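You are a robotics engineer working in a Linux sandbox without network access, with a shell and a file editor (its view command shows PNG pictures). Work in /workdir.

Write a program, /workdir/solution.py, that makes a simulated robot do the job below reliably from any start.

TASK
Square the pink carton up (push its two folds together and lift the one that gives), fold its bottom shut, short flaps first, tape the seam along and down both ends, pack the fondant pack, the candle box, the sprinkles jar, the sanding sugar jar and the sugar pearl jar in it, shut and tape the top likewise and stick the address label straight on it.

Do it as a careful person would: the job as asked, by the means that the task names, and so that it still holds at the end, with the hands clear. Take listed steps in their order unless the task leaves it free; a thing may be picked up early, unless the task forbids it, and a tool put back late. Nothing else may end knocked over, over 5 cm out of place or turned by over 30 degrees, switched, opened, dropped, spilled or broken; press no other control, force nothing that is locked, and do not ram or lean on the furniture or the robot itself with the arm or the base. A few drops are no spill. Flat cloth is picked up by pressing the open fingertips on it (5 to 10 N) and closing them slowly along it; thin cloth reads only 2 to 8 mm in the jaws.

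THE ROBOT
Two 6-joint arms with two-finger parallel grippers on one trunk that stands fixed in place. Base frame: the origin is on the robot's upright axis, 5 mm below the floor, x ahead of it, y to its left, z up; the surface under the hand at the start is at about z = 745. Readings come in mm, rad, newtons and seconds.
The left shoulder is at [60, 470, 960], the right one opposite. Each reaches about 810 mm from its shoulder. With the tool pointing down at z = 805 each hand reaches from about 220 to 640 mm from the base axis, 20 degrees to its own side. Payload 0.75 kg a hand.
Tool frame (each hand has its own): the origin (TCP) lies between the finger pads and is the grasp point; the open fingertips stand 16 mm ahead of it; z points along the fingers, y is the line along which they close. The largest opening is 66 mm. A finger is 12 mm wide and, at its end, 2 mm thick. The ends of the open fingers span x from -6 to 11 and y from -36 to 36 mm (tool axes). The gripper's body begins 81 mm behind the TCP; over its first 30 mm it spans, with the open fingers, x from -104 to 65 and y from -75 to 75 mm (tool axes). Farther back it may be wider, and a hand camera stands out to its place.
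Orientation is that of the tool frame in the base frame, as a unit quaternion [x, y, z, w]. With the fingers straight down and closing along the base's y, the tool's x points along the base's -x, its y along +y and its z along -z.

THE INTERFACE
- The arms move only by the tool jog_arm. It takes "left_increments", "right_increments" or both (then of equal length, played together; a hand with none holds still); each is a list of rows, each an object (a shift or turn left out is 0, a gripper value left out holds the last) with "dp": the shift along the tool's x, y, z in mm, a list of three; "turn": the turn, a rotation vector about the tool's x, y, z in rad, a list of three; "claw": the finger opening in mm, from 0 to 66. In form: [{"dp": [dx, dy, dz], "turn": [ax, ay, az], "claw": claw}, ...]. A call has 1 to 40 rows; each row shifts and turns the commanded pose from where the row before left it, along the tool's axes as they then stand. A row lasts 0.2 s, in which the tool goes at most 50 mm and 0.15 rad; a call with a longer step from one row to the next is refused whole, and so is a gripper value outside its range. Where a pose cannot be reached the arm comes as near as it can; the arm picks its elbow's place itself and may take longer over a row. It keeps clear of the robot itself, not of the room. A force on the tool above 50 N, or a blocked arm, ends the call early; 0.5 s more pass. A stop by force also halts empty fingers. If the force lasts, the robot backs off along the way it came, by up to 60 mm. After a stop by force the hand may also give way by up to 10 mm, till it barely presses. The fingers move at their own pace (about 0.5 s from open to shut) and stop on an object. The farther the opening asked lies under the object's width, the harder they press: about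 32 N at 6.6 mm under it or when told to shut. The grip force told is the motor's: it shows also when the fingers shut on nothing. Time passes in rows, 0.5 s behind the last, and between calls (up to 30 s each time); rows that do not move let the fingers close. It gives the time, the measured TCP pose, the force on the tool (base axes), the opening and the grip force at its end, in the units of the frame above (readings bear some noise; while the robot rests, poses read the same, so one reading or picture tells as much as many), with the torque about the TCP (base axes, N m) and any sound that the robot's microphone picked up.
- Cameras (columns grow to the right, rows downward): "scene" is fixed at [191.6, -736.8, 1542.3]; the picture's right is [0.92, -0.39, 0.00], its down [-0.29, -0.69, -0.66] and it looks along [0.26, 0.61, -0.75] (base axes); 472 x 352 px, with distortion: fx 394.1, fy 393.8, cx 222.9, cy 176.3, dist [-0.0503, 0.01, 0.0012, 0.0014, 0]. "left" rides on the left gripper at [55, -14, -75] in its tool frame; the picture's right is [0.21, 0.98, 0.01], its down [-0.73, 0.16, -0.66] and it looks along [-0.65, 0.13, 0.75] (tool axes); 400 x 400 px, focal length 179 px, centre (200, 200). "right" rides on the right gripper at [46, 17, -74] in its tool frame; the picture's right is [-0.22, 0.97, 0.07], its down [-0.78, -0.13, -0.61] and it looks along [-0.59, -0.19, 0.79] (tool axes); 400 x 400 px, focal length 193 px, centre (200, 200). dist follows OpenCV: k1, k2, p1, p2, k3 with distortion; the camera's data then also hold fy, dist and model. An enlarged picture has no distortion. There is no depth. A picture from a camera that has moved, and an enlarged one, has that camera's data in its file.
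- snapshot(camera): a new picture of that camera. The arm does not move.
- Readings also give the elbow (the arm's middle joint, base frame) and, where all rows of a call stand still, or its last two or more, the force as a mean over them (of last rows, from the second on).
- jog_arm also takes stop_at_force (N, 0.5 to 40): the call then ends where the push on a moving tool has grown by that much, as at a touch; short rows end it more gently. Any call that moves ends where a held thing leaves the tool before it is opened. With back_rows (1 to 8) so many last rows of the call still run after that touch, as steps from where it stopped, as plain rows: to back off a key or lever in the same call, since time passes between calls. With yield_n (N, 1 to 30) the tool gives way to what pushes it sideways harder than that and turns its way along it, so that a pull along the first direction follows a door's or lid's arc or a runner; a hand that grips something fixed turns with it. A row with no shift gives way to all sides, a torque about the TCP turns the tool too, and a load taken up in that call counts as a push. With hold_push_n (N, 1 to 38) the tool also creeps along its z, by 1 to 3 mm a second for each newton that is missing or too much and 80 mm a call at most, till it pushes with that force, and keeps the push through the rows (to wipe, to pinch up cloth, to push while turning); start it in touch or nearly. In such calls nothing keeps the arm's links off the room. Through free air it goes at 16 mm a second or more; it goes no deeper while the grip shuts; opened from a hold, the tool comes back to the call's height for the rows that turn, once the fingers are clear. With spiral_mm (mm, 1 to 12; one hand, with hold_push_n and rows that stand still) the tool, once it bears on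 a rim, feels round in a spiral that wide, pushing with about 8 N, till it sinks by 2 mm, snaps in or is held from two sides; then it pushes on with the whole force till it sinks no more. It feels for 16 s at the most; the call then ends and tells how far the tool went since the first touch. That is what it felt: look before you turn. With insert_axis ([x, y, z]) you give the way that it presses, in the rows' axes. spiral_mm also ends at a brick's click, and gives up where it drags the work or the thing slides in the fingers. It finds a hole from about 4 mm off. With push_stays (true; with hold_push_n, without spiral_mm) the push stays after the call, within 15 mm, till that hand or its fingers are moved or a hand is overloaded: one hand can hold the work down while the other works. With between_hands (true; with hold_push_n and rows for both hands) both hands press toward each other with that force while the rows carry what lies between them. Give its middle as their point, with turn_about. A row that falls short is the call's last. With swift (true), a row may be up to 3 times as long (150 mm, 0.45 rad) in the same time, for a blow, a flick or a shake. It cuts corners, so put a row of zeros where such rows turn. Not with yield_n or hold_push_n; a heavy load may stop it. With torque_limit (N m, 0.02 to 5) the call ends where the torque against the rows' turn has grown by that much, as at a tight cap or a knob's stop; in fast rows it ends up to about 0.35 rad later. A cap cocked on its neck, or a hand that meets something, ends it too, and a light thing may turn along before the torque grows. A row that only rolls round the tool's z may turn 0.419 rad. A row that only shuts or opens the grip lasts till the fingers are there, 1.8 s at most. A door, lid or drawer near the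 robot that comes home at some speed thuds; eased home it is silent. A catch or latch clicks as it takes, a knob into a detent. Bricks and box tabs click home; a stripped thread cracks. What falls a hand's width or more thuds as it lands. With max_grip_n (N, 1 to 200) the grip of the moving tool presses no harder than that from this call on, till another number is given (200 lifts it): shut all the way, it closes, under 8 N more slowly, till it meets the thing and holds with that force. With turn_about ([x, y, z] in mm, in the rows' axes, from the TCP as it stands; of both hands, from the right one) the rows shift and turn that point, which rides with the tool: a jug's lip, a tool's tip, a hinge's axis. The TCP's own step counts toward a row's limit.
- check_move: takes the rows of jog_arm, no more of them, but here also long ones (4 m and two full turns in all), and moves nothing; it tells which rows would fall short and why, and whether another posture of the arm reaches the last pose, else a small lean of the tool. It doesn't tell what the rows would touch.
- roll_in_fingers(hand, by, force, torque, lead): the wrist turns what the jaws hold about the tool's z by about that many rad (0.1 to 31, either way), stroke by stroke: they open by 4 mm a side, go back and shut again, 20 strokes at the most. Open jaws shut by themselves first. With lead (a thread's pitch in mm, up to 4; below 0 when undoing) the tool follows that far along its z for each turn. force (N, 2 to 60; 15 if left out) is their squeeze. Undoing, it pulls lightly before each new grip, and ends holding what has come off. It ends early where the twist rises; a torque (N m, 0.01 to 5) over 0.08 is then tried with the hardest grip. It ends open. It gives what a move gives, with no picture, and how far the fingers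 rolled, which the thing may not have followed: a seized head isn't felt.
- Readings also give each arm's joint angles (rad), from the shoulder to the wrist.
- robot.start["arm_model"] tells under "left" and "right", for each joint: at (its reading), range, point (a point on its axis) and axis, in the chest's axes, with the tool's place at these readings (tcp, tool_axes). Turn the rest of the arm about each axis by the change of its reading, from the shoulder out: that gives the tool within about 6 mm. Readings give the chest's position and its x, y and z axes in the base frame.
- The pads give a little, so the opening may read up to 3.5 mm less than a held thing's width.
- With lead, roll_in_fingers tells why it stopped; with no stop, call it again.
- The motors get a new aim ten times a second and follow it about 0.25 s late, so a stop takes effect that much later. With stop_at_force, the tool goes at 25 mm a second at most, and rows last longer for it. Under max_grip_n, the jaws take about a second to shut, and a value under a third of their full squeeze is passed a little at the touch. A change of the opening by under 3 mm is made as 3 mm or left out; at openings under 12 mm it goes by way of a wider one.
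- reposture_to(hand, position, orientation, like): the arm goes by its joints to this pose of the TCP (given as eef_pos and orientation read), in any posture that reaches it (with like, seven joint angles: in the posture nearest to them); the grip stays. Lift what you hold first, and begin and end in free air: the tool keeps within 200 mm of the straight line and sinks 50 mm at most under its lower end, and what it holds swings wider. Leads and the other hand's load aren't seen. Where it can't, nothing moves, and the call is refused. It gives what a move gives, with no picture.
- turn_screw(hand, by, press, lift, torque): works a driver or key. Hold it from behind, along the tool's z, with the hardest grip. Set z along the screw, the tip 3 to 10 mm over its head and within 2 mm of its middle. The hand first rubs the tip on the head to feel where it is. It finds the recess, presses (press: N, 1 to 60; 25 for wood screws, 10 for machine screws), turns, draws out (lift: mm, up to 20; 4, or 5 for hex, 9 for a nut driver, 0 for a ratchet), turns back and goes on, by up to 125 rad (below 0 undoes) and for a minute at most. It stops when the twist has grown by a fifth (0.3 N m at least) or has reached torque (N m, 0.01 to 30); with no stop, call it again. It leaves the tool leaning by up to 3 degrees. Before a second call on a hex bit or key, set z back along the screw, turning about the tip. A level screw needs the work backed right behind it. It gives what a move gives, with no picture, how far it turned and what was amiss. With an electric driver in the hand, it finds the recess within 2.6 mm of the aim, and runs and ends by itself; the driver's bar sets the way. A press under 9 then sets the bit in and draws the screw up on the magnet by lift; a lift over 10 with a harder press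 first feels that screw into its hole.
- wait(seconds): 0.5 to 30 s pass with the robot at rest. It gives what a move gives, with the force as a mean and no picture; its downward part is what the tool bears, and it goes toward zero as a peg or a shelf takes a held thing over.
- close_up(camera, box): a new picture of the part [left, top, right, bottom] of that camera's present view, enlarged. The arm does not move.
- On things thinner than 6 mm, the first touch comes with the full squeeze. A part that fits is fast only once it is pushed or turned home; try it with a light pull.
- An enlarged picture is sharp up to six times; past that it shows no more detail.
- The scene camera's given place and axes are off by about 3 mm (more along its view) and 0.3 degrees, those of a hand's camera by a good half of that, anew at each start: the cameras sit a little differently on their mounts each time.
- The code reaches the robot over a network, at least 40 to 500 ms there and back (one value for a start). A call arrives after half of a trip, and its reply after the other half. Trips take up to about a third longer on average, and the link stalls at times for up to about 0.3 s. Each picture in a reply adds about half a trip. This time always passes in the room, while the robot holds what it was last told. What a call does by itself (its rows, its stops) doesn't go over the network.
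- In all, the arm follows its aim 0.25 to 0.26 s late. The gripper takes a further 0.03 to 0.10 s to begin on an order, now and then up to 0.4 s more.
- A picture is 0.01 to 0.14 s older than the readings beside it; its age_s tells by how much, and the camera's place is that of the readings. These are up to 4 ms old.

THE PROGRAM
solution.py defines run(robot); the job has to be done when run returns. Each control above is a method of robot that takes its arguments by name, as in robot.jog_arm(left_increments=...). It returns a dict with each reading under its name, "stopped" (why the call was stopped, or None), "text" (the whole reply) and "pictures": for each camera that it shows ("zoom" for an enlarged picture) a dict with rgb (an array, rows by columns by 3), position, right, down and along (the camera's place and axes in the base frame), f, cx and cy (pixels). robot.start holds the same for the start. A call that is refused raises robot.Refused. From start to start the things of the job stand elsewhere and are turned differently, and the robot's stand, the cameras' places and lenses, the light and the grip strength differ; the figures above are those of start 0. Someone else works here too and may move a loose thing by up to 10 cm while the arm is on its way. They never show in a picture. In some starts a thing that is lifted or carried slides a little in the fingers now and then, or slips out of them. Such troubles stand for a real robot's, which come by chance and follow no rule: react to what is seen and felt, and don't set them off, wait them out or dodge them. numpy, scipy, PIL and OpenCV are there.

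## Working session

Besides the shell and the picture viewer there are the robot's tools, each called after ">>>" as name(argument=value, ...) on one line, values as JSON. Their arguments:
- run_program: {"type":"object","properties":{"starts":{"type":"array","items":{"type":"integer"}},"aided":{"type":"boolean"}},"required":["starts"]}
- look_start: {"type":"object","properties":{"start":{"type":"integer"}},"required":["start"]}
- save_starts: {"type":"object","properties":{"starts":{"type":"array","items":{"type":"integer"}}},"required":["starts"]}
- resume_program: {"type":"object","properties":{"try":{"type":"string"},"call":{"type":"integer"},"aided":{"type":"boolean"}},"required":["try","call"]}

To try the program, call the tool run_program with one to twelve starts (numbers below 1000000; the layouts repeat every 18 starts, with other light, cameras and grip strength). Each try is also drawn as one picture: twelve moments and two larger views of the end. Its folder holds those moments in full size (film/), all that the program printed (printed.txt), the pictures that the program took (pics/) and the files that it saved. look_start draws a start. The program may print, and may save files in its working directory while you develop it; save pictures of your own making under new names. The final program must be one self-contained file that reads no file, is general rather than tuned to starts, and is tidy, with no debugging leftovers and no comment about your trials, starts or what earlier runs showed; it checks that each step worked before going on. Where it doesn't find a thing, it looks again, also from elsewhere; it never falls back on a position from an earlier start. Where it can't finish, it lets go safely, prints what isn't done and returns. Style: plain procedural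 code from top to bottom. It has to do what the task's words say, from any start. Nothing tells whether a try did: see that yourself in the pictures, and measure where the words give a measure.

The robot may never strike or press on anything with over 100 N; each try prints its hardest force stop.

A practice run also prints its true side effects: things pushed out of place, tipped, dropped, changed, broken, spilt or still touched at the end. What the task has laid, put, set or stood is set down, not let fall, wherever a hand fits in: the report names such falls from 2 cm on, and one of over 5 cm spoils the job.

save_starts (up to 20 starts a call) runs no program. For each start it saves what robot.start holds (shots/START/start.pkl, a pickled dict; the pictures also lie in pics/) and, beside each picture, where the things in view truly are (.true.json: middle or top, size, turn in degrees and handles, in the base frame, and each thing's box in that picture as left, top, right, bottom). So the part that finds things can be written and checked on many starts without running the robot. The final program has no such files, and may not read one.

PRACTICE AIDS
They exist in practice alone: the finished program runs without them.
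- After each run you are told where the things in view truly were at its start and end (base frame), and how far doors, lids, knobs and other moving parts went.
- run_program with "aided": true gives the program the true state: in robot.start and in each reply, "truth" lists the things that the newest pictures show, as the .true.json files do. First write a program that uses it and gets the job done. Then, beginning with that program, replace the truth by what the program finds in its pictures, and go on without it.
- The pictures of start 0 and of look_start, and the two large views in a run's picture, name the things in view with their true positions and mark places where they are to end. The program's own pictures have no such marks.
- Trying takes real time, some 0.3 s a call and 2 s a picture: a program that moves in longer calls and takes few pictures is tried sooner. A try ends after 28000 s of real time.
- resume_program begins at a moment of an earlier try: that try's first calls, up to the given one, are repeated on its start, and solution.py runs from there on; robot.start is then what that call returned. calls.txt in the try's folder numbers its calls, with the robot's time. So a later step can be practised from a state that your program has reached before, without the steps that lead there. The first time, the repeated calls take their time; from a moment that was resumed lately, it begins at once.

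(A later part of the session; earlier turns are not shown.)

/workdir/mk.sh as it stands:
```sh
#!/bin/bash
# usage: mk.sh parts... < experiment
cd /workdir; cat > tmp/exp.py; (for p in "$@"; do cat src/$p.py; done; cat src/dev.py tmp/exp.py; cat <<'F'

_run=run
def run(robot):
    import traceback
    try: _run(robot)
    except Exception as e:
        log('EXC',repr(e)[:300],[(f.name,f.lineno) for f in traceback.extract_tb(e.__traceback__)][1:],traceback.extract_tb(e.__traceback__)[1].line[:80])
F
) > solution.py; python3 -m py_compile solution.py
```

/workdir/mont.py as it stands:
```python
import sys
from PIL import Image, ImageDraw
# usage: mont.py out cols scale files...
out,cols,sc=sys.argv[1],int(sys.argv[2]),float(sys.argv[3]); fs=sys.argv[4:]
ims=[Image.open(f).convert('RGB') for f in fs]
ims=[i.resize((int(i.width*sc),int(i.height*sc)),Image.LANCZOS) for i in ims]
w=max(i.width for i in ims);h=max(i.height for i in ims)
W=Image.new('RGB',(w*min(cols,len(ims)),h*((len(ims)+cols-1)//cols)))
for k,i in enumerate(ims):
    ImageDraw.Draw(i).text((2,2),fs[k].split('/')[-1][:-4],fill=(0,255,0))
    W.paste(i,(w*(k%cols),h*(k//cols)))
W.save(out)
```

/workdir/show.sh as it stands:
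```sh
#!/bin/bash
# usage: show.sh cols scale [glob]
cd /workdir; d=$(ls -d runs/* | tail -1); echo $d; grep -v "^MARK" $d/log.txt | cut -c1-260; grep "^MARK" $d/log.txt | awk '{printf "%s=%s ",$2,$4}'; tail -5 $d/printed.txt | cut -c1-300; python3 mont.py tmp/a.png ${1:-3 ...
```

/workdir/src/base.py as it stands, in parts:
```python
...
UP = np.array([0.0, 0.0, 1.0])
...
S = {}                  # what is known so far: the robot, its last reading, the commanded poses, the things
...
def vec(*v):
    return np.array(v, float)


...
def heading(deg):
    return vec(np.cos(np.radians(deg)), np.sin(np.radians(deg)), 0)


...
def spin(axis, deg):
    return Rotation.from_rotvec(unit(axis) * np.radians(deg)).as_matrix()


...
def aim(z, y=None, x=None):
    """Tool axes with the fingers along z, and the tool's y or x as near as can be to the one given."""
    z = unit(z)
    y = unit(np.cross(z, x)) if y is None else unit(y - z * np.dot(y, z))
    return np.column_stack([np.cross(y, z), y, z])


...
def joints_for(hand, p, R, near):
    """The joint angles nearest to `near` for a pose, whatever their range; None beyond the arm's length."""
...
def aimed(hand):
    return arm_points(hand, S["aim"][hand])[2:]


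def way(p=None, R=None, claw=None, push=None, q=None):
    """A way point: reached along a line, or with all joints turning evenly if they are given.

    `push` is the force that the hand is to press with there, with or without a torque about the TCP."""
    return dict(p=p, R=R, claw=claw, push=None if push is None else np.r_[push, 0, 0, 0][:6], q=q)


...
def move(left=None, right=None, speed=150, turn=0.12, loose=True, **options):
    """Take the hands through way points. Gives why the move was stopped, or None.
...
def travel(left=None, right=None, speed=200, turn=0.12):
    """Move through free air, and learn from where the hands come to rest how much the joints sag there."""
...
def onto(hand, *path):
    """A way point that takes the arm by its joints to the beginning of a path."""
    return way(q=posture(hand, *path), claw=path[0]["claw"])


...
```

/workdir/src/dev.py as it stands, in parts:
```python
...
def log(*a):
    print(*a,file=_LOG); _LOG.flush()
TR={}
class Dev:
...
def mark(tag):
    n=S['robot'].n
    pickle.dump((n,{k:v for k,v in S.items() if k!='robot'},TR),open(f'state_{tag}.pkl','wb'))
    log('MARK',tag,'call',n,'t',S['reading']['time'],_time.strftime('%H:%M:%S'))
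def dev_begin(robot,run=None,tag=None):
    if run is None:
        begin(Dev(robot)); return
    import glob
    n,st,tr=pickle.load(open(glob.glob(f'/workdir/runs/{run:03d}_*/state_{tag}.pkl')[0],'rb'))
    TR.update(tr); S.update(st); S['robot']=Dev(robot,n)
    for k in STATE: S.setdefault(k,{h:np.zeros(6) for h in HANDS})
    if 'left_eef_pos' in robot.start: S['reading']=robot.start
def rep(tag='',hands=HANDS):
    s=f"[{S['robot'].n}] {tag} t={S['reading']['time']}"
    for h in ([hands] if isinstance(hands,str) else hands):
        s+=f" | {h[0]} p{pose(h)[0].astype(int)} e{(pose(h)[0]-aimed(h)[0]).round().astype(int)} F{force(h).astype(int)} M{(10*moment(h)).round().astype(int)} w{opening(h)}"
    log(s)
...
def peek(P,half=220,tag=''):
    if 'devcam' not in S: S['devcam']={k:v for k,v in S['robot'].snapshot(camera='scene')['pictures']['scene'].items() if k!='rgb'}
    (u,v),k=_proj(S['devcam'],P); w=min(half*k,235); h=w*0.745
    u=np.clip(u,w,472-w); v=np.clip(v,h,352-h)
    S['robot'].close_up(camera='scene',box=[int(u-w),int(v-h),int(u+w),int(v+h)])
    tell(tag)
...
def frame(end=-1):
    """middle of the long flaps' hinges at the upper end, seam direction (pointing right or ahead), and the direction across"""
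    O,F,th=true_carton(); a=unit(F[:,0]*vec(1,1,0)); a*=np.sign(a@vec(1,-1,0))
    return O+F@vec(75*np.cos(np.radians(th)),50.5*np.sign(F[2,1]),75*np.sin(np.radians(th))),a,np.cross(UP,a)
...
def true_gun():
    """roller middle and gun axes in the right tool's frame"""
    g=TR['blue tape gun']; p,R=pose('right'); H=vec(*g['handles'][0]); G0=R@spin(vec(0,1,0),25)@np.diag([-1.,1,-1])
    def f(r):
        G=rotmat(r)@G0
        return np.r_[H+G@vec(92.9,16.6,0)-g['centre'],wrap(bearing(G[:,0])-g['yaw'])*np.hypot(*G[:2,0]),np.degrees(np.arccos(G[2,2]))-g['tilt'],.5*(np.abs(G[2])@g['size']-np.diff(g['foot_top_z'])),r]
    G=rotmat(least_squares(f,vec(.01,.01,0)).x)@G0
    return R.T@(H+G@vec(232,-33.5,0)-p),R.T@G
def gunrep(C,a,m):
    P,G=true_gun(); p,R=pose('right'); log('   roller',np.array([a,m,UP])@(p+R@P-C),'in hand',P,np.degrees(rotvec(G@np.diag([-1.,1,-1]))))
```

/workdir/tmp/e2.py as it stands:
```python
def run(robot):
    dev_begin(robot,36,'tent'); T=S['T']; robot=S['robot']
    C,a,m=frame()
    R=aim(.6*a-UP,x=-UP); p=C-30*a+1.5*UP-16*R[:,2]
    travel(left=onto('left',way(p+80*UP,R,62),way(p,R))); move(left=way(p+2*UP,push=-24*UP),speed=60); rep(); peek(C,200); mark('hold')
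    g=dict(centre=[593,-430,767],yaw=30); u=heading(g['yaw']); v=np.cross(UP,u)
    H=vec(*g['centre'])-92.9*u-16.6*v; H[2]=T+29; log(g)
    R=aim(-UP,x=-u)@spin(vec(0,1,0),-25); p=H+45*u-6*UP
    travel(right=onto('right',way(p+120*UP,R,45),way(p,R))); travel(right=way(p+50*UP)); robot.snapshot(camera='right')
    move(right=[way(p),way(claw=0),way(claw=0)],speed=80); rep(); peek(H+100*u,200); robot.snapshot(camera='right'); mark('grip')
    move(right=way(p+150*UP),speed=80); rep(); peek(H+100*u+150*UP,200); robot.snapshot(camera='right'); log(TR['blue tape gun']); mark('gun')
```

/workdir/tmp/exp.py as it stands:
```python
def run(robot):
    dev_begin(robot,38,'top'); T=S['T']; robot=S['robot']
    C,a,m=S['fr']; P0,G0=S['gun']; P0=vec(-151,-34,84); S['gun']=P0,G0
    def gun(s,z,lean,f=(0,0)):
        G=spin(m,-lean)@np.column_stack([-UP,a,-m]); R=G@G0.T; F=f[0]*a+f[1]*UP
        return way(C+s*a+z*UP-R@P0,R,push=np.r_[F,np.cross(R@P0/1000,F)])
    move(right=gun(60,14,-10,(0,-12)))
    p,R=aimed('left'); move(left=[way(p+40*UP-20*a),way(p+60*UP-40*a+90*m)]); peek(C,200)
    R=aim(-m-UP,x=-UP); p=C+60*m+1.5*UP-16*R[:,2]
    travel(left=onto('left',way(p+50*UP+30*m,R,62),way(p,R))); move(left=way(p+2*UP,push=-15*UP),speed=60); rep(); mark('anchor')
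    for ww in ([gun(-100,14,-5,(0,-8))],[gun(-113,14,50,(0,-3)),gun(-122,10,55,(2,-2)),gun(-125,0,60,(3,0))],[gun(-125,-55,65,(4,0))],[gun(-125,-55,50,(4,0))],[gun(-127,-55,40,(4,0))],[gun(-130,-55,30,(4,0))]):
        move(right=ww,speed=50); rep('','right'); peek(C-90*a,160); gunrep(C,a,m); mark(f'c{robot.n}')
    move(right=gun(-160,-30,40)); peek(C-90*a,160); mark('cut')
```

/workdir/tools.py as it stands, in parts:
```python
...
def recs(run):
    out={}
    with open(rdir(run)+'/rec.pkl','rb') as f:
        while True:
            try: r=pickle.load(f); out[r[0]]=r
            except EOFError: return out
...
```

View /workdir/runs/038_start6/film.png

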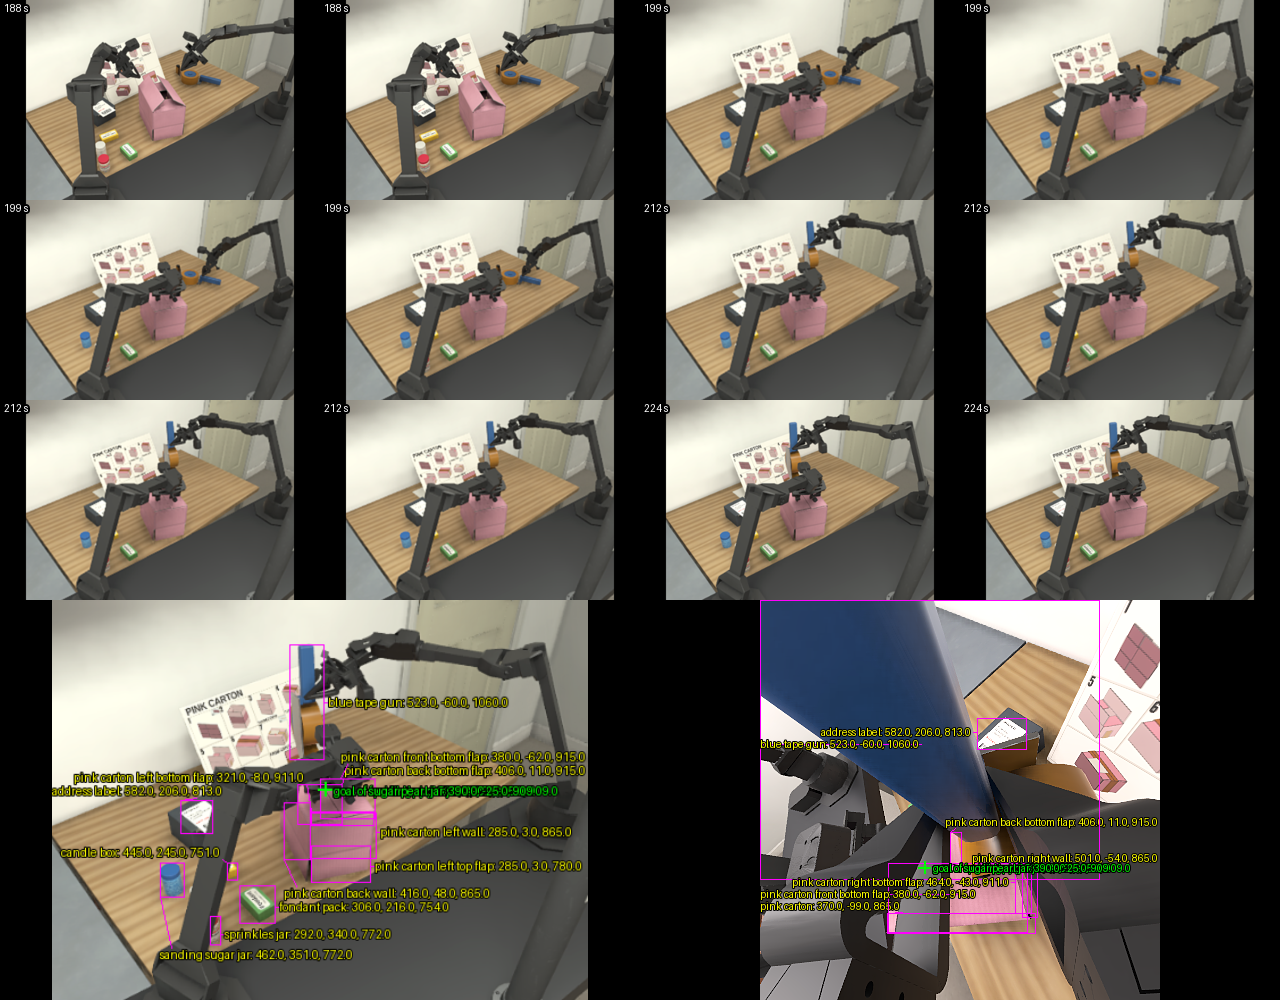

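```bash
cd /workdir && sed -i 's/G0=R@spin(vec(0,1,0),25)@np.diag/G0=R@spin(vec(0,1,0),-10)@np.diag/' src/dev.py && ./mk.sh base <<'E'
def run(robot):
    dev_begin(robot,37,'hold'); T=S['T']; robot=S['robot']
    C,a,m=S['fr']=frame()
    u=heading(30); v=np.cross(UP,u); H=vec(520,-491,T+29)
    R=aim(-UP,x=-u)@spin(vec(0,1,0),15); p=H+45*u-6*UP
    foot=H+232*u-40*v-29*UP
    up=[way(foot+Q@(p-foot),Q@R) for Q in (spin(v,30*t)@spin(u,80*t) for t in (.25,.5,.75,1))]
    travel(right=onto('right',way(p+120*UP,R,45),way(p,R),*up))
    move(right=[way(p),way(claw=0),way(claw=0)],speed=80); rep('','right'); peek(H+100*u,200); mark('grip')
    P0,G0=vec(-187,-33.5,-6)@spin(vec(0,1,0),15),spin(vec(0,1,0),-15)@np.diag([-1.,1,-1]); S['gun']=P0,G0; log(P0)
    rp=lambda:'blue tape gun' in TR and gunrep(C,a,m)
    rp(); move(right=up+[way(up[-1]['p']+200*UP)],speed=100)
    def gun(s,z,lean,f=(0,0)):
        G=spin(m,-lean)@np.column_stack([-UP,a,-m]); R=G@G0.T; F=f[0]*a+f[1]*UP
        return way(C+s*a+z*UP-R@P0,R,push=np.r_[F,np.cross(R@P0/1000,F)])
    w=[gun(150,-55,-15),gun(125,-55,-15,(-2,0)),gun(125,-30,-15,(-2,0)),gun(125,0,-15,(-2,0)),gun(122,10,-12,(-2,-3)),gun(113,14,-10,(0,-6)),gun(80,14,-10,(0,-8)),gun(60,14,-10,(0,-12))]
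    travel(right=onto('right',dict(w[0],p=w[0]['p']-130*m+30*UP),*w)); travel(right=w[0]); rep('','right'); peek(C+120*a+100*UP,250); rp(); mark('pre')
    move(right=w[1:],speed=40); rep('','right'); mark('top')
    p,R=aimed('left'); move(left=[way(p+40*UP-20*a),way(p+60*UP-40*a+90*m)])
    R=aim(-m-UP,x=-UP); p=C+60*m+1.5*UP-16*R[:,2]
    travel(left=onto('left',way(p+50*UP+30*m,R,62),way(p,R))); peek(C,200); rp(); move(left=way(p+2*UP,push=-15*UP),speed=60); rep(); mark('anchor')
    for ww in ([gun(-100,14,-5,(0,-8))],[gun(-113,14,50,(0,-3)),gun(-122,10,55,(2,-2)),gun(-125,0,58,(3,0))],[gun(-125,-55,58,(4,0))],[gun(-125,-55,48,(4,0))],[gun(-127,-55,40,(4,0))],[gun(-130,-55,30,(4,0))]):
        move(right=ww,speed=50); rep('','right'); peek(C-90*a,160); rp(); mark(f'c{robot.n}')
    move(right=gun(-160,-30,40)); peek(C-90*a,160); mark('cut')
E
python3 dry.py 37 117
```

```text
EXC Failed('the right arm does not reach [ 559. -468.  882.] and on from there') [('run', 441), ('onto', 321), ('posture', 315)] travel(right=onto('right',way(p+120*UP,R,45),way(p,R),*up))
```

```bash
cd /workdir && sed 's/up=\[way(foot+Q@(p-foot),Q@R) for Q in (spin(v,30\*t)@spin(u,80\*t) for t in (.25,.5,.75,1))\]/up=[way(foot+Q@(p-foot)-120*t*u,Q@R) for t in (.25,.5,.75,1) for Q in [spin(v,20*t)@spin(u,70*t)]]/' tmp/exp.py > tmp/e2.py; ./mk.sh base < tmp/e2.py; python3 dry.py 37 117
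```

```text
EXC Failed('the right arm does not reach [ 559. -468.  882.] and on from there') [('run', 441), ('onto', 321), ('posture', 315)] travel(right=onto('right',way(p+120*UP,R,45),way(p,R),*up))
```

```bash
cd /workdir && python3 -c "
from tools import *
T=739;u=heading(30); v=np.cross(UP,u); H=vec(520,-491,T+29)
R=aim(-UP,x=-u)@spin(vec(0,1,0),15); p=H+45*u-6*UP;foot=H+232*u-40*v-29*UP
q=vec(0,0,1.5,0,1.5,0)
print(joints_for('right',p+120*UP,R,q))
for t in (0,.25,.5,.75,1):
    Q=spin(v,20*t)@spin(u,70*t); P=foot+Q@(p-foot)-120*t*u; q=joints_for('right',P,Q@R,q); print(P,q)
"
```

```text
[ 0.1  0.8  1.  -0.1  1.6 -0.5]
[ 559.  -468.5  762. ] [ 0.1  0.9  1.1 -0.1  1.3 -0.4]
[ 540.6 -489.3  789.1] [-0.1  1.   0.9  0.1  1.7 -0.6]
[ 526.  -511.1  812.6] [-0.2  1.2  0.5  0.2  2.1 -0.7]
[ 513.7 -533.8  831.6] None
[ 502.2 -556.6  845.7] None
```

```bash
cd /workdir && sed 's/-120\*t\*u,Q@R/-200*t*heading(0),Q@R/' tmp/exp.py > tmp/e2.py; ./mk.sh base < tmp/e2.py; python3 dry.py 37 117
```

```text
EXC Failed('the right arm does not reach [ 406. -497.  866.]') [('run', 445), ('move', 249), ('plan_rows', 204), ('<genexpr>', 204), ('leg', 183)] rp(); move(right=up+[way(up[-1]['p']+200*UP)],speed=100)
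```

```bash
cd /workdir && sed 's/^    up=.*/    up=[way(p*vec(1,1,0)+vec(-100*t,0,T+(Q@(p-foot))[2]),Q@R) for t in (.25,.5,.75,1) for Q in [spin(UP,-50*t)@spin(v,20*t)@spin(u,70*t)]]/' tmp/exp.py > tmp/e2.py; ./mk.sh base < tmp/e2.py; python3 dry.py 37 117
```

```text
dry ok
```

>>> resume_program(try="037_start6", call=117, aided=true)

```text
start 6: the program ran to its end; ended at 248 s after 26 calls; force stops 0; side effects: order carton back bottom is still touched; order gun is still touched; picture: runs/039_start6/film.png
truly, at the start (base frame, mm): pink carton middle [432.0, -75.0, 740.0], turned -91.0 degrees; fondant pack middle [306.0, 216.0, 754.0], turned 5.0 degrees; pink carton inside top [387.0, -74.0, 817.0], turned -91.0 degrees; candle box middle [445.0, 245.0, 751.0], turned 86.0 degrees; sprinkles jar middle [333.0, 128.0, 772.0], turned -109.0 degrees; sanding sugar jar middle [458.0, 92.0, 772.0], turned 113.0 degrees; sugar pearl jar middle [368.0, 320.0, 772.0], turned 46.0 degrees; address label middle [582.0, 206.0, 813.0], turned -80.0 degrees; pink carton left bottom flap middle [348.0, -38.0, 747.0], turned to 0.0 degrees (shut 90.0, open 0.0); pink carton front bottom flap middle [343.0, -73.0, 740.0], turned to 0.0 degrees (shut 90.0, open 0.0); pink carton back bottom flap middle [339.0, -223.0, 749.0], turned to 0.0 degrees (shut 90.0, open 0.0); pink carton left wall middle [433.0, -40.0, 747.0], turned to 2.0 degrees (shut 90.0, open 0.0); pink carton back wall middle [428.0, -225.0, 749.0], turned to 178.0 degrees (shut 90.0, open 0.0); pink carton left top flap middle [518.0, -42.0, 747.0], turned to 0.0 degrees (shut 90.0, open 0.0); pink carton front top flap middle [521.0, -78.0, 740.0], turned to 0.0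 degrees (shut 90.0, open 0.0); label feeder middle [608.0, 210.0, 776.0], turned -80.0 degrees
truly, at the end (base frame, mm): pink carton middle [277.0, -75.0, 865.0], turned -29.0 degrees; fondant pack middle [306.0, 216.0, 754.0], turned 5.0 degrees; candle box middle [445.0, 245.0, 751.0], turned 86.0 degrees; sprinkles jar middle [292.0, 340.0, 772.0], turned -108.0 degrees; sanding sugar jar middle [462.0, 351.0, 772.0], turned 113.0 degrees; sugar pearl jar middle [368.0, 320.0, 772.0], turned 46.0 degrees; address label middle [582.0, 206.0, 813.0], turned -80.0 degrees; pink carton back bottom flap middle [338.0, 24.0, 915.0], turned to 89.9 degrees (shut 90.0, open 0.0); pink carton back wall middle [356.0, 57.0, 864.0], turned to 92.6 degrees (shut 90.0, open 0.0); blue tape gun middle [211.0, 38.0, 1052.0], turned 3.0 degrees; pink carton front bottom flap middle [292.0, -48.0, 938.0], turned to 52.8 degrees (shut 90.0, open 0.0); pink carton left bottom flap middle [251.0, 25.0, 912.0], turned to 89.7 degrees (shut 90.0, open 0.0); pink carton back top flap middle [358.0, 61.0, 776.0], turned to -7.0 degrees (shut 90.0, open 0.0); pink carton right top flap middle [414.0, -63.0, 780.0], turned to 0.3 degrees (shut 90.0, open 0.0); pink carton left wall middle [218.0, 45.0, 865.0], turned to 87.4 degrees (shut 90.0, open 0.0); pink carton left top flap middle [218.0, 45.0, 780.0], turned to -0.1 degrees (shut 90.0, open 0.0)
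truly, parts that move: pink carton left bottom flap turns from 90 (shut) to 0 (open) degrees: 0 at the start, 0 to 90 on the way, 89.7 at the end; pink carton front bottom flap turns from 90 (shut) to 0 (open) degrees: 0 at the start, 0 to 90.3 on the way, 52.8 at the end; pink carton back bottom flap turns from 90 (shut) to 0 (open) degrees: 0 at the start, 0 to 90.3 on the way, 89.9 at the end; pink carton left wall turns from 90 (shut) to 0 (open) degrees: 2 at the start, 2 to 87.4 on the way, 87.4 at the end; pink carton back wall turns from 90 (shut) to 0 (open) degrees: 178 at the start, 92.6 to 178 on the way, 92.6 at the end; pink carton left top flap turns from 90 (shut) to 0 (open) degrees: 0 at the start, -0.1 to 0 on the way, -0.1 at the end; pink carton front top flap turns from 90 (shut) to 0 (open) degrees: 0 at the start, -0.1 to 0 on the way, -0.1 at the end; pink carton right bottom flap turns from 90 (shut) to 0 (open) degrees: 88.6 at the start, 88.6 to 90 on the way, 89.7 at the end
```

```bash
cd /workdir && ./show.sh 4 0.85 | sed 's/lbf.*carton/carton/'
```

```text
runs/039_start6
[119]  t=202.0 | r p[ 553 -468  754] e[-6  0 -7] F[-8  0  5] M[-2 -3  1] w22.3
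[120]  TRUE bbf=90 fbf=90 carton:[370 -98 865] y-15 t90 inside:[390 -24 909] y-15 tNone pe gun:[ 593 -427  767] y28 t0
[-179.1  -33.5  -54.2]
   roller [ 431.8 -280.6 -148.1] in hand [-180.3  -41.   -63.5] [  1.6 -15.4   2.9]
[123]  t=213.7 | r p[ 613  -75 1027] e[0 0 0] F[-13  -6   0] M[ 0 -2  2] w21.7
[124]  TRUE bbf=90 fbf=90 carton:[370 -99 865] y-15 t90 inside:[390 -24 909] y-15 tNone pe gun:[615 -80 983] y169 t90
   roller [143.4  -1.8 -51.6] in hand [-172.3  -35.   -52.2] [  2.8 -15.2   0.1]
  [125] heard: rip, rip
[125]  t=219.7 | r p[ 538  -67 1071] e[ 23 -17 -36] F[17  4 -8] M[-1 -8  4] w23.9
[128]  TRUE bbf=52 fbf=53 carton:[324 -70 865] y-15 t90 inside:[343   4 909] y-15 tNone pe gun:[ 531  -55 1022] y128 t95
   roller [ 75.9  23.2 -23.8] in hand [-183.4  -35.9  -20. ] [-2.3 -5.1 -0.2]
[129]  t=228.5 | l p[410  48 931] e[-1  5  1] F[-6  8 21] M[ 2  8 -4] w62.4 | r p[ 523  -51 1069] e[  8   0 -38] F[11  7 -9] M[ 0 -2  0] w21.8
[130]  t=232.8 | r p[ 397  -33 1087] e[ 51 -27 -25] F[ 19   1 -10] M[ -6 -17  -2] w30.1
[131]  TRUE bbf=69 fbf=53 carton:[284 -84 865] y-24 t90 inside:[315 -13 909] y-24 tNone pe gun:[ 430  -54 1048] y-10 t97
   roller [ 54.5  -2.9 -13.1] in hand [-184.9   47.5  -21.5] [ -2.1  -3.7 -23.5]
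  [132] heard: snap
[132]  t=238.6 | r p[ 153   47 1047] e[16 -2  5] F[1 0 4] M[-2  1  0] w21.8
[133]  TRUE bbf=90 fbf=53 carton:[273 -79 865] y-28 t90 inside:[309 -11 909] y-28 tNone pe gun:[ 215   28 1041] y-4 t97
   roller [-89.7  30.6  16.7] in hand [-195.9  -22.6  -22.5] [-1.4 -3.5 -0.8]
[134]  t=240.9 | r p[ 154   50 1004] e[17  1 17] F[0 0 7] M[ -3 -11   0] w24.6
[135]  TRUE bbf=90 fbf=53 carton:[273 -78 865] y-28 t90 inside:[310 -10 909] y-28 tNone pe gun:[ 219   32 1014] y-3 t99
   roller [-64.7  42.4  15.8] in hand [-200.5   15.3  -15.8] [ -0.7  -1.9 -11. ]
[136]  t=242.8 | r p[ 170   42 1030] e[ 9 -1 21] F[-4  0  1] M[ -2 -12  -2] w24.8
[137]  TRUE bbf=90 fbf=53 carton:[273 -78 865] y-28 t90 inside:[310 -10 909] y-28 tNone pe gun:[ 235   26 1031] y-2 t101
   roller [-62.   43.2  17.2] in hand [-198.7   17.   -15.6] [ -0.1  -1.8 -11.6]
[138]  t=244.4 | r p[ 187   39 1053] e[ 7  2 29] F[-6 -4  1] M[-2 -9 -3] w24.9
[139]  TRUE bbf=90 fbf=53 carton:[275 -76 865] y-28 t90 inside:[312  -8 909] y-28 tNone pe gun:[ 250   25 1045] y0 t102
   roller [-61.3  47.6  18.1] in hand [-197.5   16.8  -17.4] [  1.   -2.4 -11.7]
[140]  t=246.2 | r p[ 211   32 1077] e[ 5  2 39] F[-7 -4  6] M[-2 -9 -3] w24.9
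[141]  TRUE bbf=90 fbf=53 carton:[277 -74 865] y-29 t90 inside:[314  -7 909] y-29 tNone pe gun:[ 270   20 1058] y4 t104
   roller [-61.2  51.4  18.9] in hand [-196.2   15.4  -19. ] [  1.7  -2.8 -11.8]
[143]  TRUE bbf=90 fbf=53 carton:[277 -75 865] y-29 t90 inside:[314  -7 909] y-29 tNone pe gun:[ 211   38 1052] y3 t103
grip=120 pre=124 top=125 anchor=129 c131=131 c133=133 c135=135 c137=137 c139=139 c141=141 cut=143 
```

View /workdir/tmp/a.png

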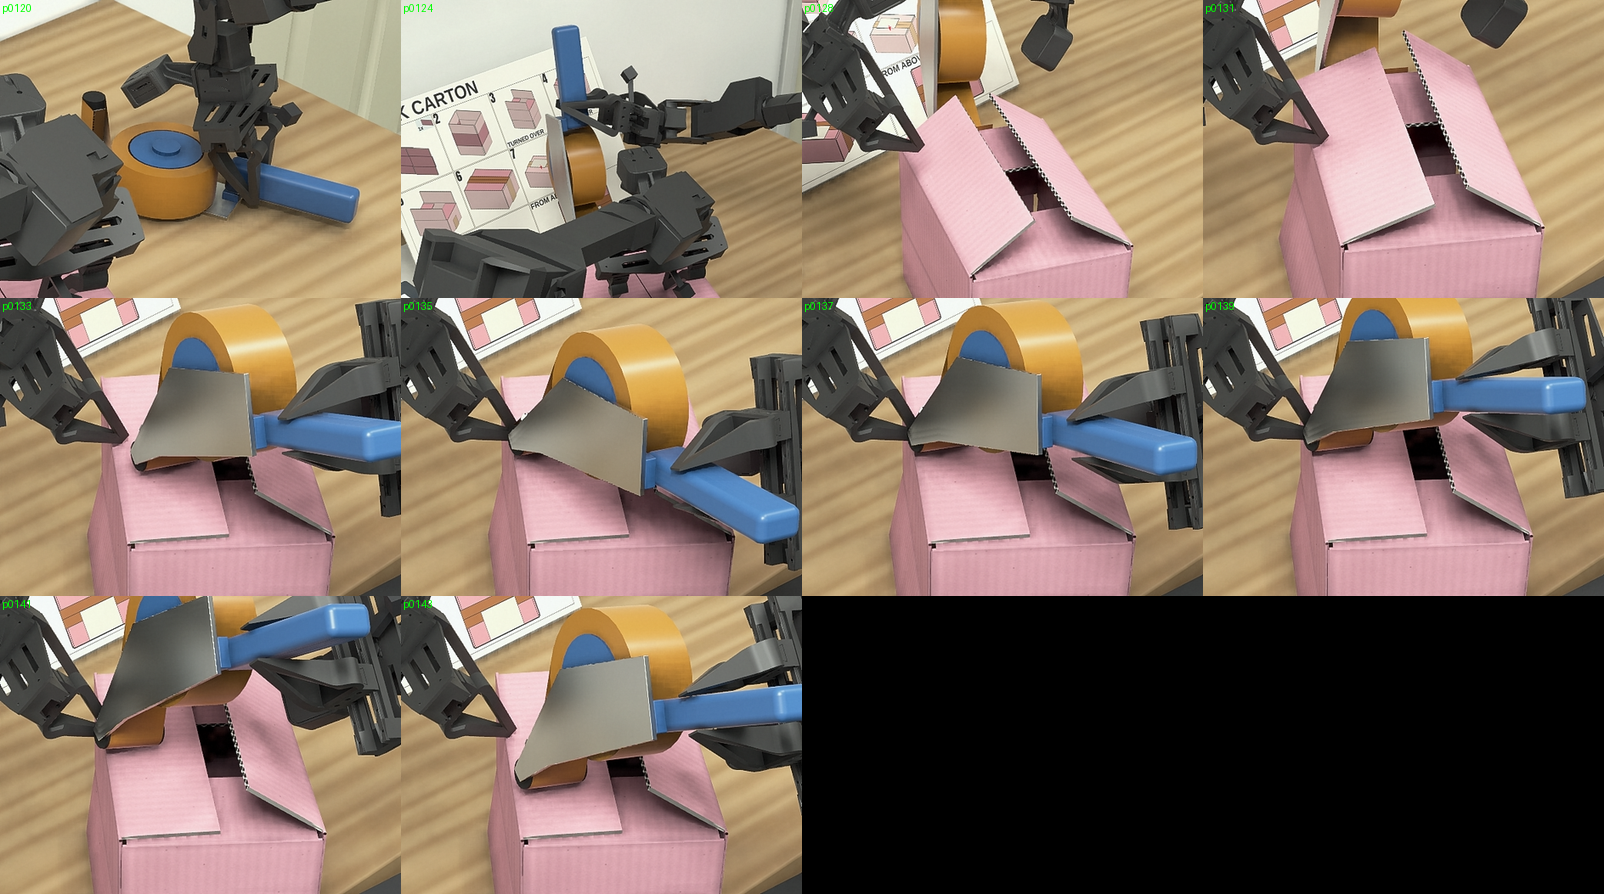

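```bash
cd /workdir && ./mk.sh base <<'E'
def run(robot):
    dev_begin(robot,39,'pre'); T=S['T']; robot=S['robot']
    C,a,m=S['fr']; P0,G0=S['gun']; P0=vec(-172,-34,-52); S['gun']=P0,G0
    rp=lambda:'blue tape gun' in TR and gunrep(C,a,m)
    def gun(s,z,lean,f=(0,0)):
        G=spin(m,-lean)@np.column_stack([-UP,a,-m]); R=G@G0.T; F=f[0]*a+f[1]*UP
        return way(C+s*a+z*UP-R@P0,R,push=np.r_[F,np.cross(R@P0/1000,F)])
    move(right=[gun(125,-55,-15,(-2,0)),gun(125,0,-15,(-2,2)),gun(120,18,-12,(-1,2))],speed=40); rep('','right'); peek(C+120*a+100*UP,250); rp()
    move(right=[gun(105,16,-10,(-1,0)),gun(80,14,-10,(-1,-8)),gun(60,14,-10,(0,-12))],speed=40); rep('','right'); mark('top')
    p,R=aimed('left'); move(left=[way(p+40*UP-20*a),way(p+60*UP-40*a+90*m)])
    R=aim(-m-UP,x=-UP); p=C+60*m+1.5*UP-16*R[:,2]
    travel(left=onto('left',way(p+50*UP+30*m,R,62),way(p,R))); peek(C,200); rp(); move(left=way(p+2*UP,push=-15*UP),speed=60); rep(); mark('anchor')
    if TR['front bottom flap']['now']<80: return
    for ww in ([gun(-95,14,-5,(-1,-8))],[gun(-105,14,50,(0,-3))],[gun(-122,12,55,(0,-2)),gun(-127,0,58,(0,-1)),gun(-125,-10,58,(3,0))],[gun(-125,-55,58,(4,-2))],[gun(-125,-55,48,(4,-2))],[gun(-127,-55,40,(4,-2))],[gun(-130,-55,30,(4,-2))]):
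        move(right=ww,speed=50); rep('','right'); peek(C-90*a,160); rp(); mark(f'c{robot.n}')
    move(right=gun(-180,-30,40)); peek(C-90*a,160); mark('cut')
E
python3 dry.py 39 124
```

```text
dry ok
```

>>> resume_program(try="039_start6", call=124, aided=true)

```text
start 6: the program ran to its end; ended at 250 s after 23 calls; force stops 0; side effects: order carton back is still touched; order carton back bottom is still touched; order gun is still touched; picture: runs/040_start6/film.png
truly, at the start (base frame, mm): pink carton middle [432.0, -75.0, 740.0], turned -91.0 degrees; fondant pack middle [306.0, 216.0, 754.0], turned 5.0 degrees; pink carton inside top [387.0, -74.0, 817.0], turned -91.0 degrees; candle box middle [445.0, 245.0, 751.0], turned 86.0 degrees; sprinkles jar middle [333.0, 128.0, 772.0], turned -109.0 degrees; sanding sugar jar middle [458.0, 92.0, 772.0], turned 113.0 degrees; sugar pearl jar middle [368.0, 320.0, 772.0], turned 46.0 degrees; address label middle [582.0, 206.0, 813.0], turned -80.0 degrees; pink carton left bottom flap middle [348.0, -38.0, 747.0], turned to 0.0 degrees (shut 90.0, open 0.0); pink carton front bottom flap middle [343.0, -73.0, 740.0], turned to 0.0 degrees (shut 90.0, open 0.0); pink carton back bottom flap middle [339.0, -223.0, 749.0], turned to 0.0 degrees (shut 90.0, open 0.0); pink carton left wall middle [433.0, -40.0, 747.0], turned to 2.0 degrees (shut 90.0, open 0.0); pink carton back wall middle [428.0, -225.0, 749.0], turned to 178.0 degrees (shut 90.0, open 0.0); pink carton left top flap middle [518.0, -42.0, 747.0], turned to 0.0 degrees (shut 90.0, open 0.0); pink carton front top flap middle [521.0, -78.0, 740.0], turned to 0.0 degrees (shut 90.0, open 0.0); label feeder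 middle [608.0, 210.0, 776.0], turned -80.0 degrees
truly, at the end (base frame, mm): pink carton middle [285.0, -74.0, 865.0], turned -26.0 degrees; fondant pack middle [306.0, 216.0, 754.0], turned 5.0 degrees; candle box middle [445.0, 245.0, 751.0], turned 86.0 degrees; sprinkles jar middle [292.0, 340.0, 772.0], turned -108.0 degrees; sanding sugar jar middle [462.0, 351.0, 772.0], turned 113.0 degrees; sugar pearl jar middle [368.0, 320.0, 772.0], turned 46.0 degrees; address label middle [582.0, 206.0, 813.0], turned -80.0 degrees; pink carton back bottom flap middle [341.0, 27.0, 915.0], turned to 90.3 degrees (shut 90.0, open 0.0); pink carton back wall middle [358.0, 61.0, 865.0], turned to 92.6 degrees (shut 90.0, open 0.0); blue tape gun middle [193.0, 38.0, 1048.0], turned 2.0 degrees; pink carton front bottom flap middle [302.0, -40.0, 915.0], turned to 89.9 degrees (shut 90.0, open 0.0); pink carton left bottom flap middle [254.0, 24.0, 912.0], turned to 90.0 degrees (shut 90.0, open 0.0); pink carton back top flap middle [358.0, 63.0, 776.0], turned to -2.9 degrees (shut 90.0, open 0.0); pink carton left wall middle [221.0, 42.0, 865.0], turned to 87.4 degrees (shut 90.0, open 0.0); pink carton left top flap middle [221.0, 42.0, 780.0], turned to -0.1 degrees (shut 90.0, open 0.0); label feeder middle [608.0, 210.0, 776.0], turned -80.0 degrees
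truly, parts that move: pink carton left bottom flap turns from 90 (shut) to 0 (open) degrees: 0 at the start, 0 to 90 on the way, 90 at the end; pink carton front bottom flap turns from 90 (shut) to 0 (open) degrees: 0 at the start, 0 to 90.3 on the way, 89.9 at the end; pink carton back bottom flap turns from 90 (shut) to 0 (open) degrees: 0 at the start, 0 to 90.3 on the way, 90.3 at the end; pink carton left wall turns from 90 (shut) to 0 (open) degrees: 2 at the start, 2 to 87.5 on the way, 87.4 at the end; pink carton back wall turns from 90 (shut) to 0 (open) degrees: 178 at the start, 92.5 to 178 on the way, 92.6 at the end; pink carton left top flap turns from 90 (shut) to 0 (open) degrees: 0 at the start, -0.1 to 0 on the way, -0.1 at the end; pink carton front top flap turns from 90 (shut) to 0 (open) degrees: 0 at the start, -0.1 to 0 on the way, -0.1 at the end; pink carton right bottom flap turns from 90 (shut) to 0 (open) degrees: 88.6 at the start, 88.6 to 90 on the way, 90 at the end
```

```bash
cd /workdir && ./show.sh 4 0.85 | sed 's/lbf.*carton/carton/; s/inside.*//'
```

```text
runs/040_start6
  [125] heard: rip
[125]  t=217.4 | r p[ 581  -69 1097] e[ 2 -2 -4] F[16  7 -6] M[ 1 -1  1] w22.0
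[126]  TRUE bbf=90 fbf=90 carton:[370 -99 865] y-15 t90 
   roller [121.2   0.5  12.5] in hand [-174.7  -30.5  -51. ] [  2.4 -14.2  -1.5]
  [127] heard: rip, rip
[127]  t=220.5 | r p[ 536  -67 1064] e[ 22 -16 -36] F[16  3 -8] M[-1 -8  3] w23.9
[130]  TRUE bbf=90 fbf=90 carton:[317 -74 865] y-15 t90 
   roller [ 70.6  21.5 -30.7] in hand [-182.6  -37.1  -23.6] [-2.1 -6.2  0.2]
[131]  t=229.3 | l p[409  48 929] e[-2  4  0] F[ 0  2 22] M[ 2  5 -3] w61.7 | r p[ 520  -49 1062] e[  6   2 -37] F[11  6 -8] M[ 0 -1  1] w21.7
[132]  t=233.8 | r p[ 396  -32 1080] e[ 46 -25 -25] F[ 20   0 -11] M[ -6 -18  -2] w30.2
[133]  TRUE bbf=90 fbf=90 carton:[280 -83 865] y-24 t90 
   roller [ 49.9  -3.3 -21.3] in hand [-184.    47.8  -24. ] [ -0.6  -4.5 -23.6]
  [134] heard: snap
[134]  t=238.4 | r p[ 183   38 1069] e[ 3  1 -2] F[ 3  9 -7] M[2 1 1] w23.0
[135]  TRUE bbf=90 fbf=90 carton:[277 -81 865] y-25 t90 
   roller [-79.1  29.8  17.6] in hand [-194.5   -9.6  -23.9] [-1.9 -4.  -5. ]
[136]  t=241.2 | r p[ 159   46 1038] e[16 -1  9] F[0 1 4] M[-2 -2  0] w22.4
[137]  TRUE bbf=90 fbf=90 carton:[277 -81 865] y-25 t90 
   roller [-78.4  31.7  17.4] in hand [-195.6  -14.1  -23.2] [-1.7 -3.9 -3.3]
[138]  t=243.3 | r p[159  47 997] e[15  1 13] F[-1  1  9] M[ -4 -12  -2] w25.8
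[139]  TRUE bbf=90 fbf=90 carton:[281 -80 865] y-25 t90 
   roller [-58.4  35.9  16. ] in hand [-196.7   25.1  -21.1] [ -0.4  -3.4 -13.9]
[140]  t=245.1 | r p[ 177   40 1025] e[11 -1 20] F[-4 -1  3] M[ -3 -13  -1] w25.9
[141]  TRUE bbf=90 fbf=90 carton:[282 -78 865] y-25 t90 
   roller [-53.6  39.7  18. ] in hand [-195.    27.1  -17.1] [ -0.5  -2.4 -14.7]
[142]  t=246.8 | r p[ 194   38 1046] e[ 9  2 27] F[-6 -4  4] M[ -7 -13  -4] w26.0
[143]  TRUE bbf=90 fbf=90 carton:[285 -74 865] y-26 t90 
   roller [-49.6  44.7  18.7] in hand [-194.7   27.8  -17.9] [ -0.8  -2.7 -15.2]
[144]  t=248.3 | r p[ 215   30 1068] e[ 5  1 36] F[-8 -7  9] M[-11 -13  -6] w26.0
[145]  TRUE bbf=90 fbf=90 carton:[286 -72 865] y-26 t90 
   roller [-49.3  48.3  19.9] in hand [-192.9   25.8  -17.5] [ -0.2  -2.8 -14.9]
[147]  TRUE bbf=90 fbf=90 carton:[285 -74 865] y-26 t90 
top=127 anchor=131 c133=133 c135=135 c137=137 c139=139 c141=141 c143=143 c145=145 cut=147 
```

View /workdir/tmp/a.png

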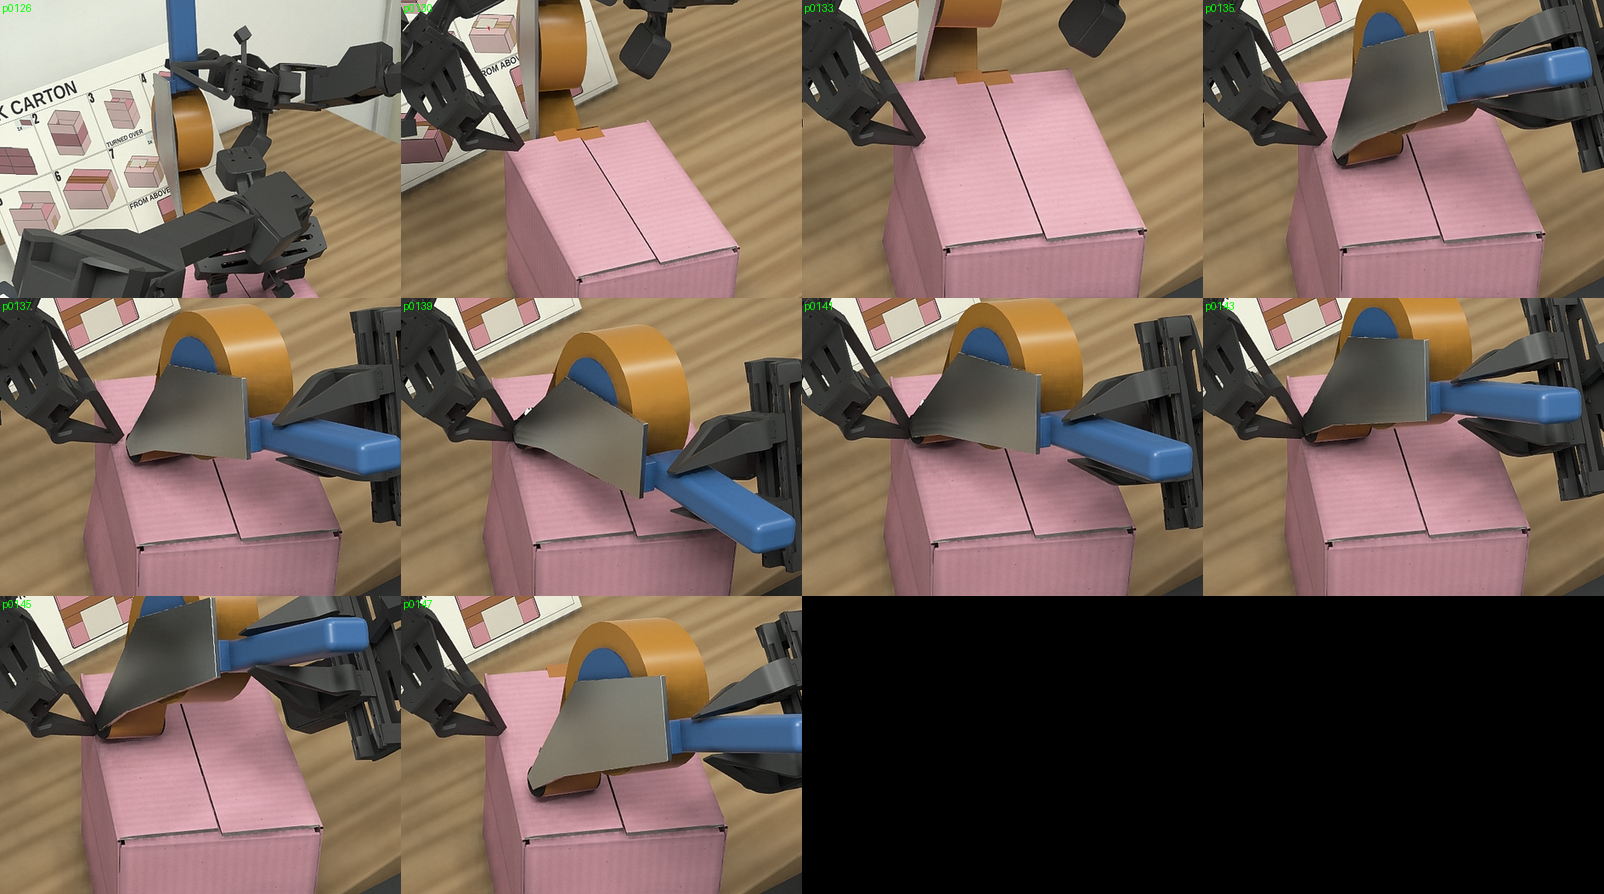

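```bash
cd /workdir && python3 -c "
from tools import *
R=recs(40)
for n in (125,127): print({k:v for k,v in R[n][3].items() if k.startswith('left') or 'joint' in k})
R=recs(38)
for n in (134,136): print({k:v for k,v in R[n][3].items() if k in ('left_eef_pos','left_wrist_force')})
"; ls runs/040_start6/film; python3 mont.py tmp/a.png 3 1 runs/040_start6/film/*0[1-3]*
```

```text
{'left_eef_pos': [350.0, -10.9, 937.5], 'left_orientation': [0.112, 0.954, -0.033, 0.277], 'left_wrist_force': [1.1, -8.5, 30.3], 'left_moment': [-0.4, 0.38, 0.02], 'left_gripper_width': 60.2, 'left_grip_force': 0.0, 'left_joint angles': [1.183, 0.532, 0.0, 1.314, -0.539, 1.011, 1.175], 'left_elbow': [136.9, 281.0, 1188.0], 'right_joint angles': [0.466, 0.635, 0.0, 1.326, 2.135, 0.972, 1.063], "right joints allow a turn about the tool's z of": [1.92, -4.014]}
{'left_eef_pos': [349.9, -11.1, 937.4], 'left_orientation': [0.112, 0.954, -0.033, 0.277], 'left_wrist_force': [0.8, -7.7, 30.2], 'left_moment': [-0.62, 0.32, -0.13], 'left_gripper_width': 61.3, 'left_grip_force': 0.0, 'left_joint angles': [1.183, 0.532, 0.0, 1.316, -0.539, 1.009, 1.175], 'left_elbow': [136.9, 281.0, 1188.0], 'right_joint angles': [0.52, 0.522, 0.0, 1.602, 2.227, 0.949, 0.738], "right joints allow a turn about the tool's z of": [2.269, -3.84]}
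{'left_eef_pos': [350.3, -10.8, 937.1], 'left_wrist_force': [1.1, -8.1, 29.7]}
{'left_eef_pos': [350.3, -10.8, 937.1], 'left_wrist_force': [0.9, -8.3, 29.9]}
00_188s.png
01_188s.png
02_199s.png
03_199s.png
04_212s.png
05_212s.png
06_227s.png
07_227s.png
08_241s.png
09_241s.png
10_250s.png
11_250s.png
```

View /workdir/tmp/a.png

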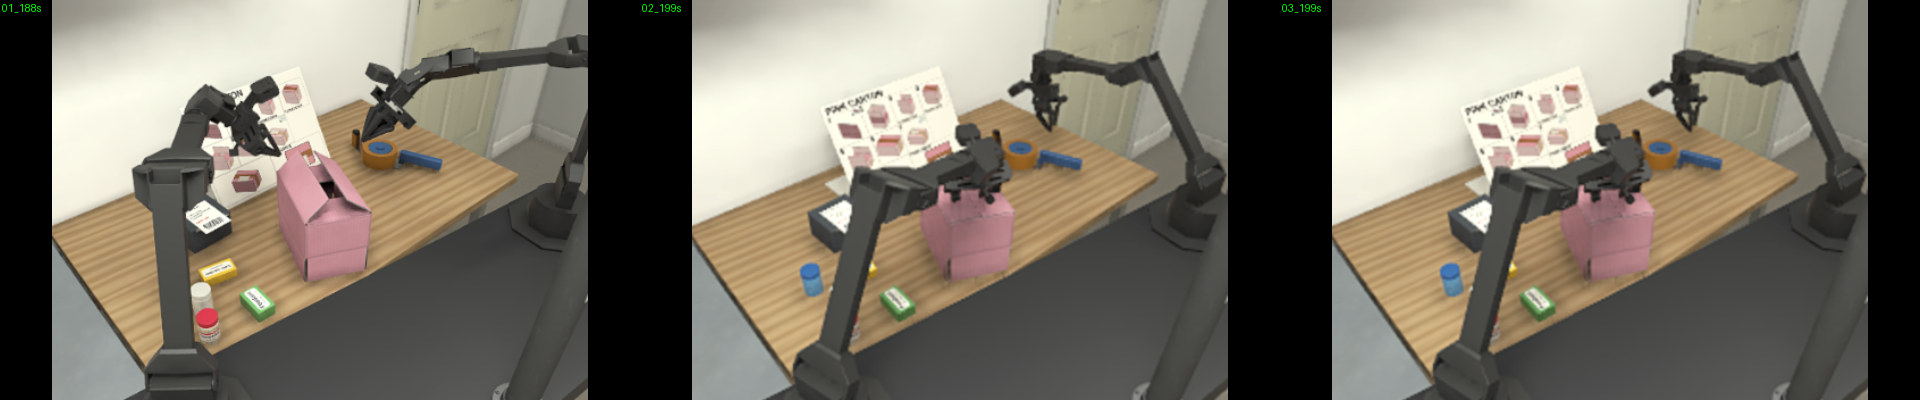

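```bash
cd /workdir && sed "s/gun(120,18,-12,(-1,2))\]/gun(120,24,-8,(-1,2)),gun(90,22,0,(-1,0))]/; s/gun(105,16,-10,(-1,0)),gun(80,14,-10,(-1,-8)),gun(60,14,-10,(0,-12))/gun(85,14,0,(-1,-6)),gun(70,14,0,(-1,-8))/; s/if TR\['front bottom flap'\]\['now'\]<80: return/if pose('right')[0][2]-aimed('right')[0][2]<-20: return/; s/gun(-95,14,-5,/gun(-95,14,10,/" tmp/exp.py > tmp/e2.py; ./mk.sh base < tmp/e2.py; python3 dry.py 39 124
```

```text
dry ok
```

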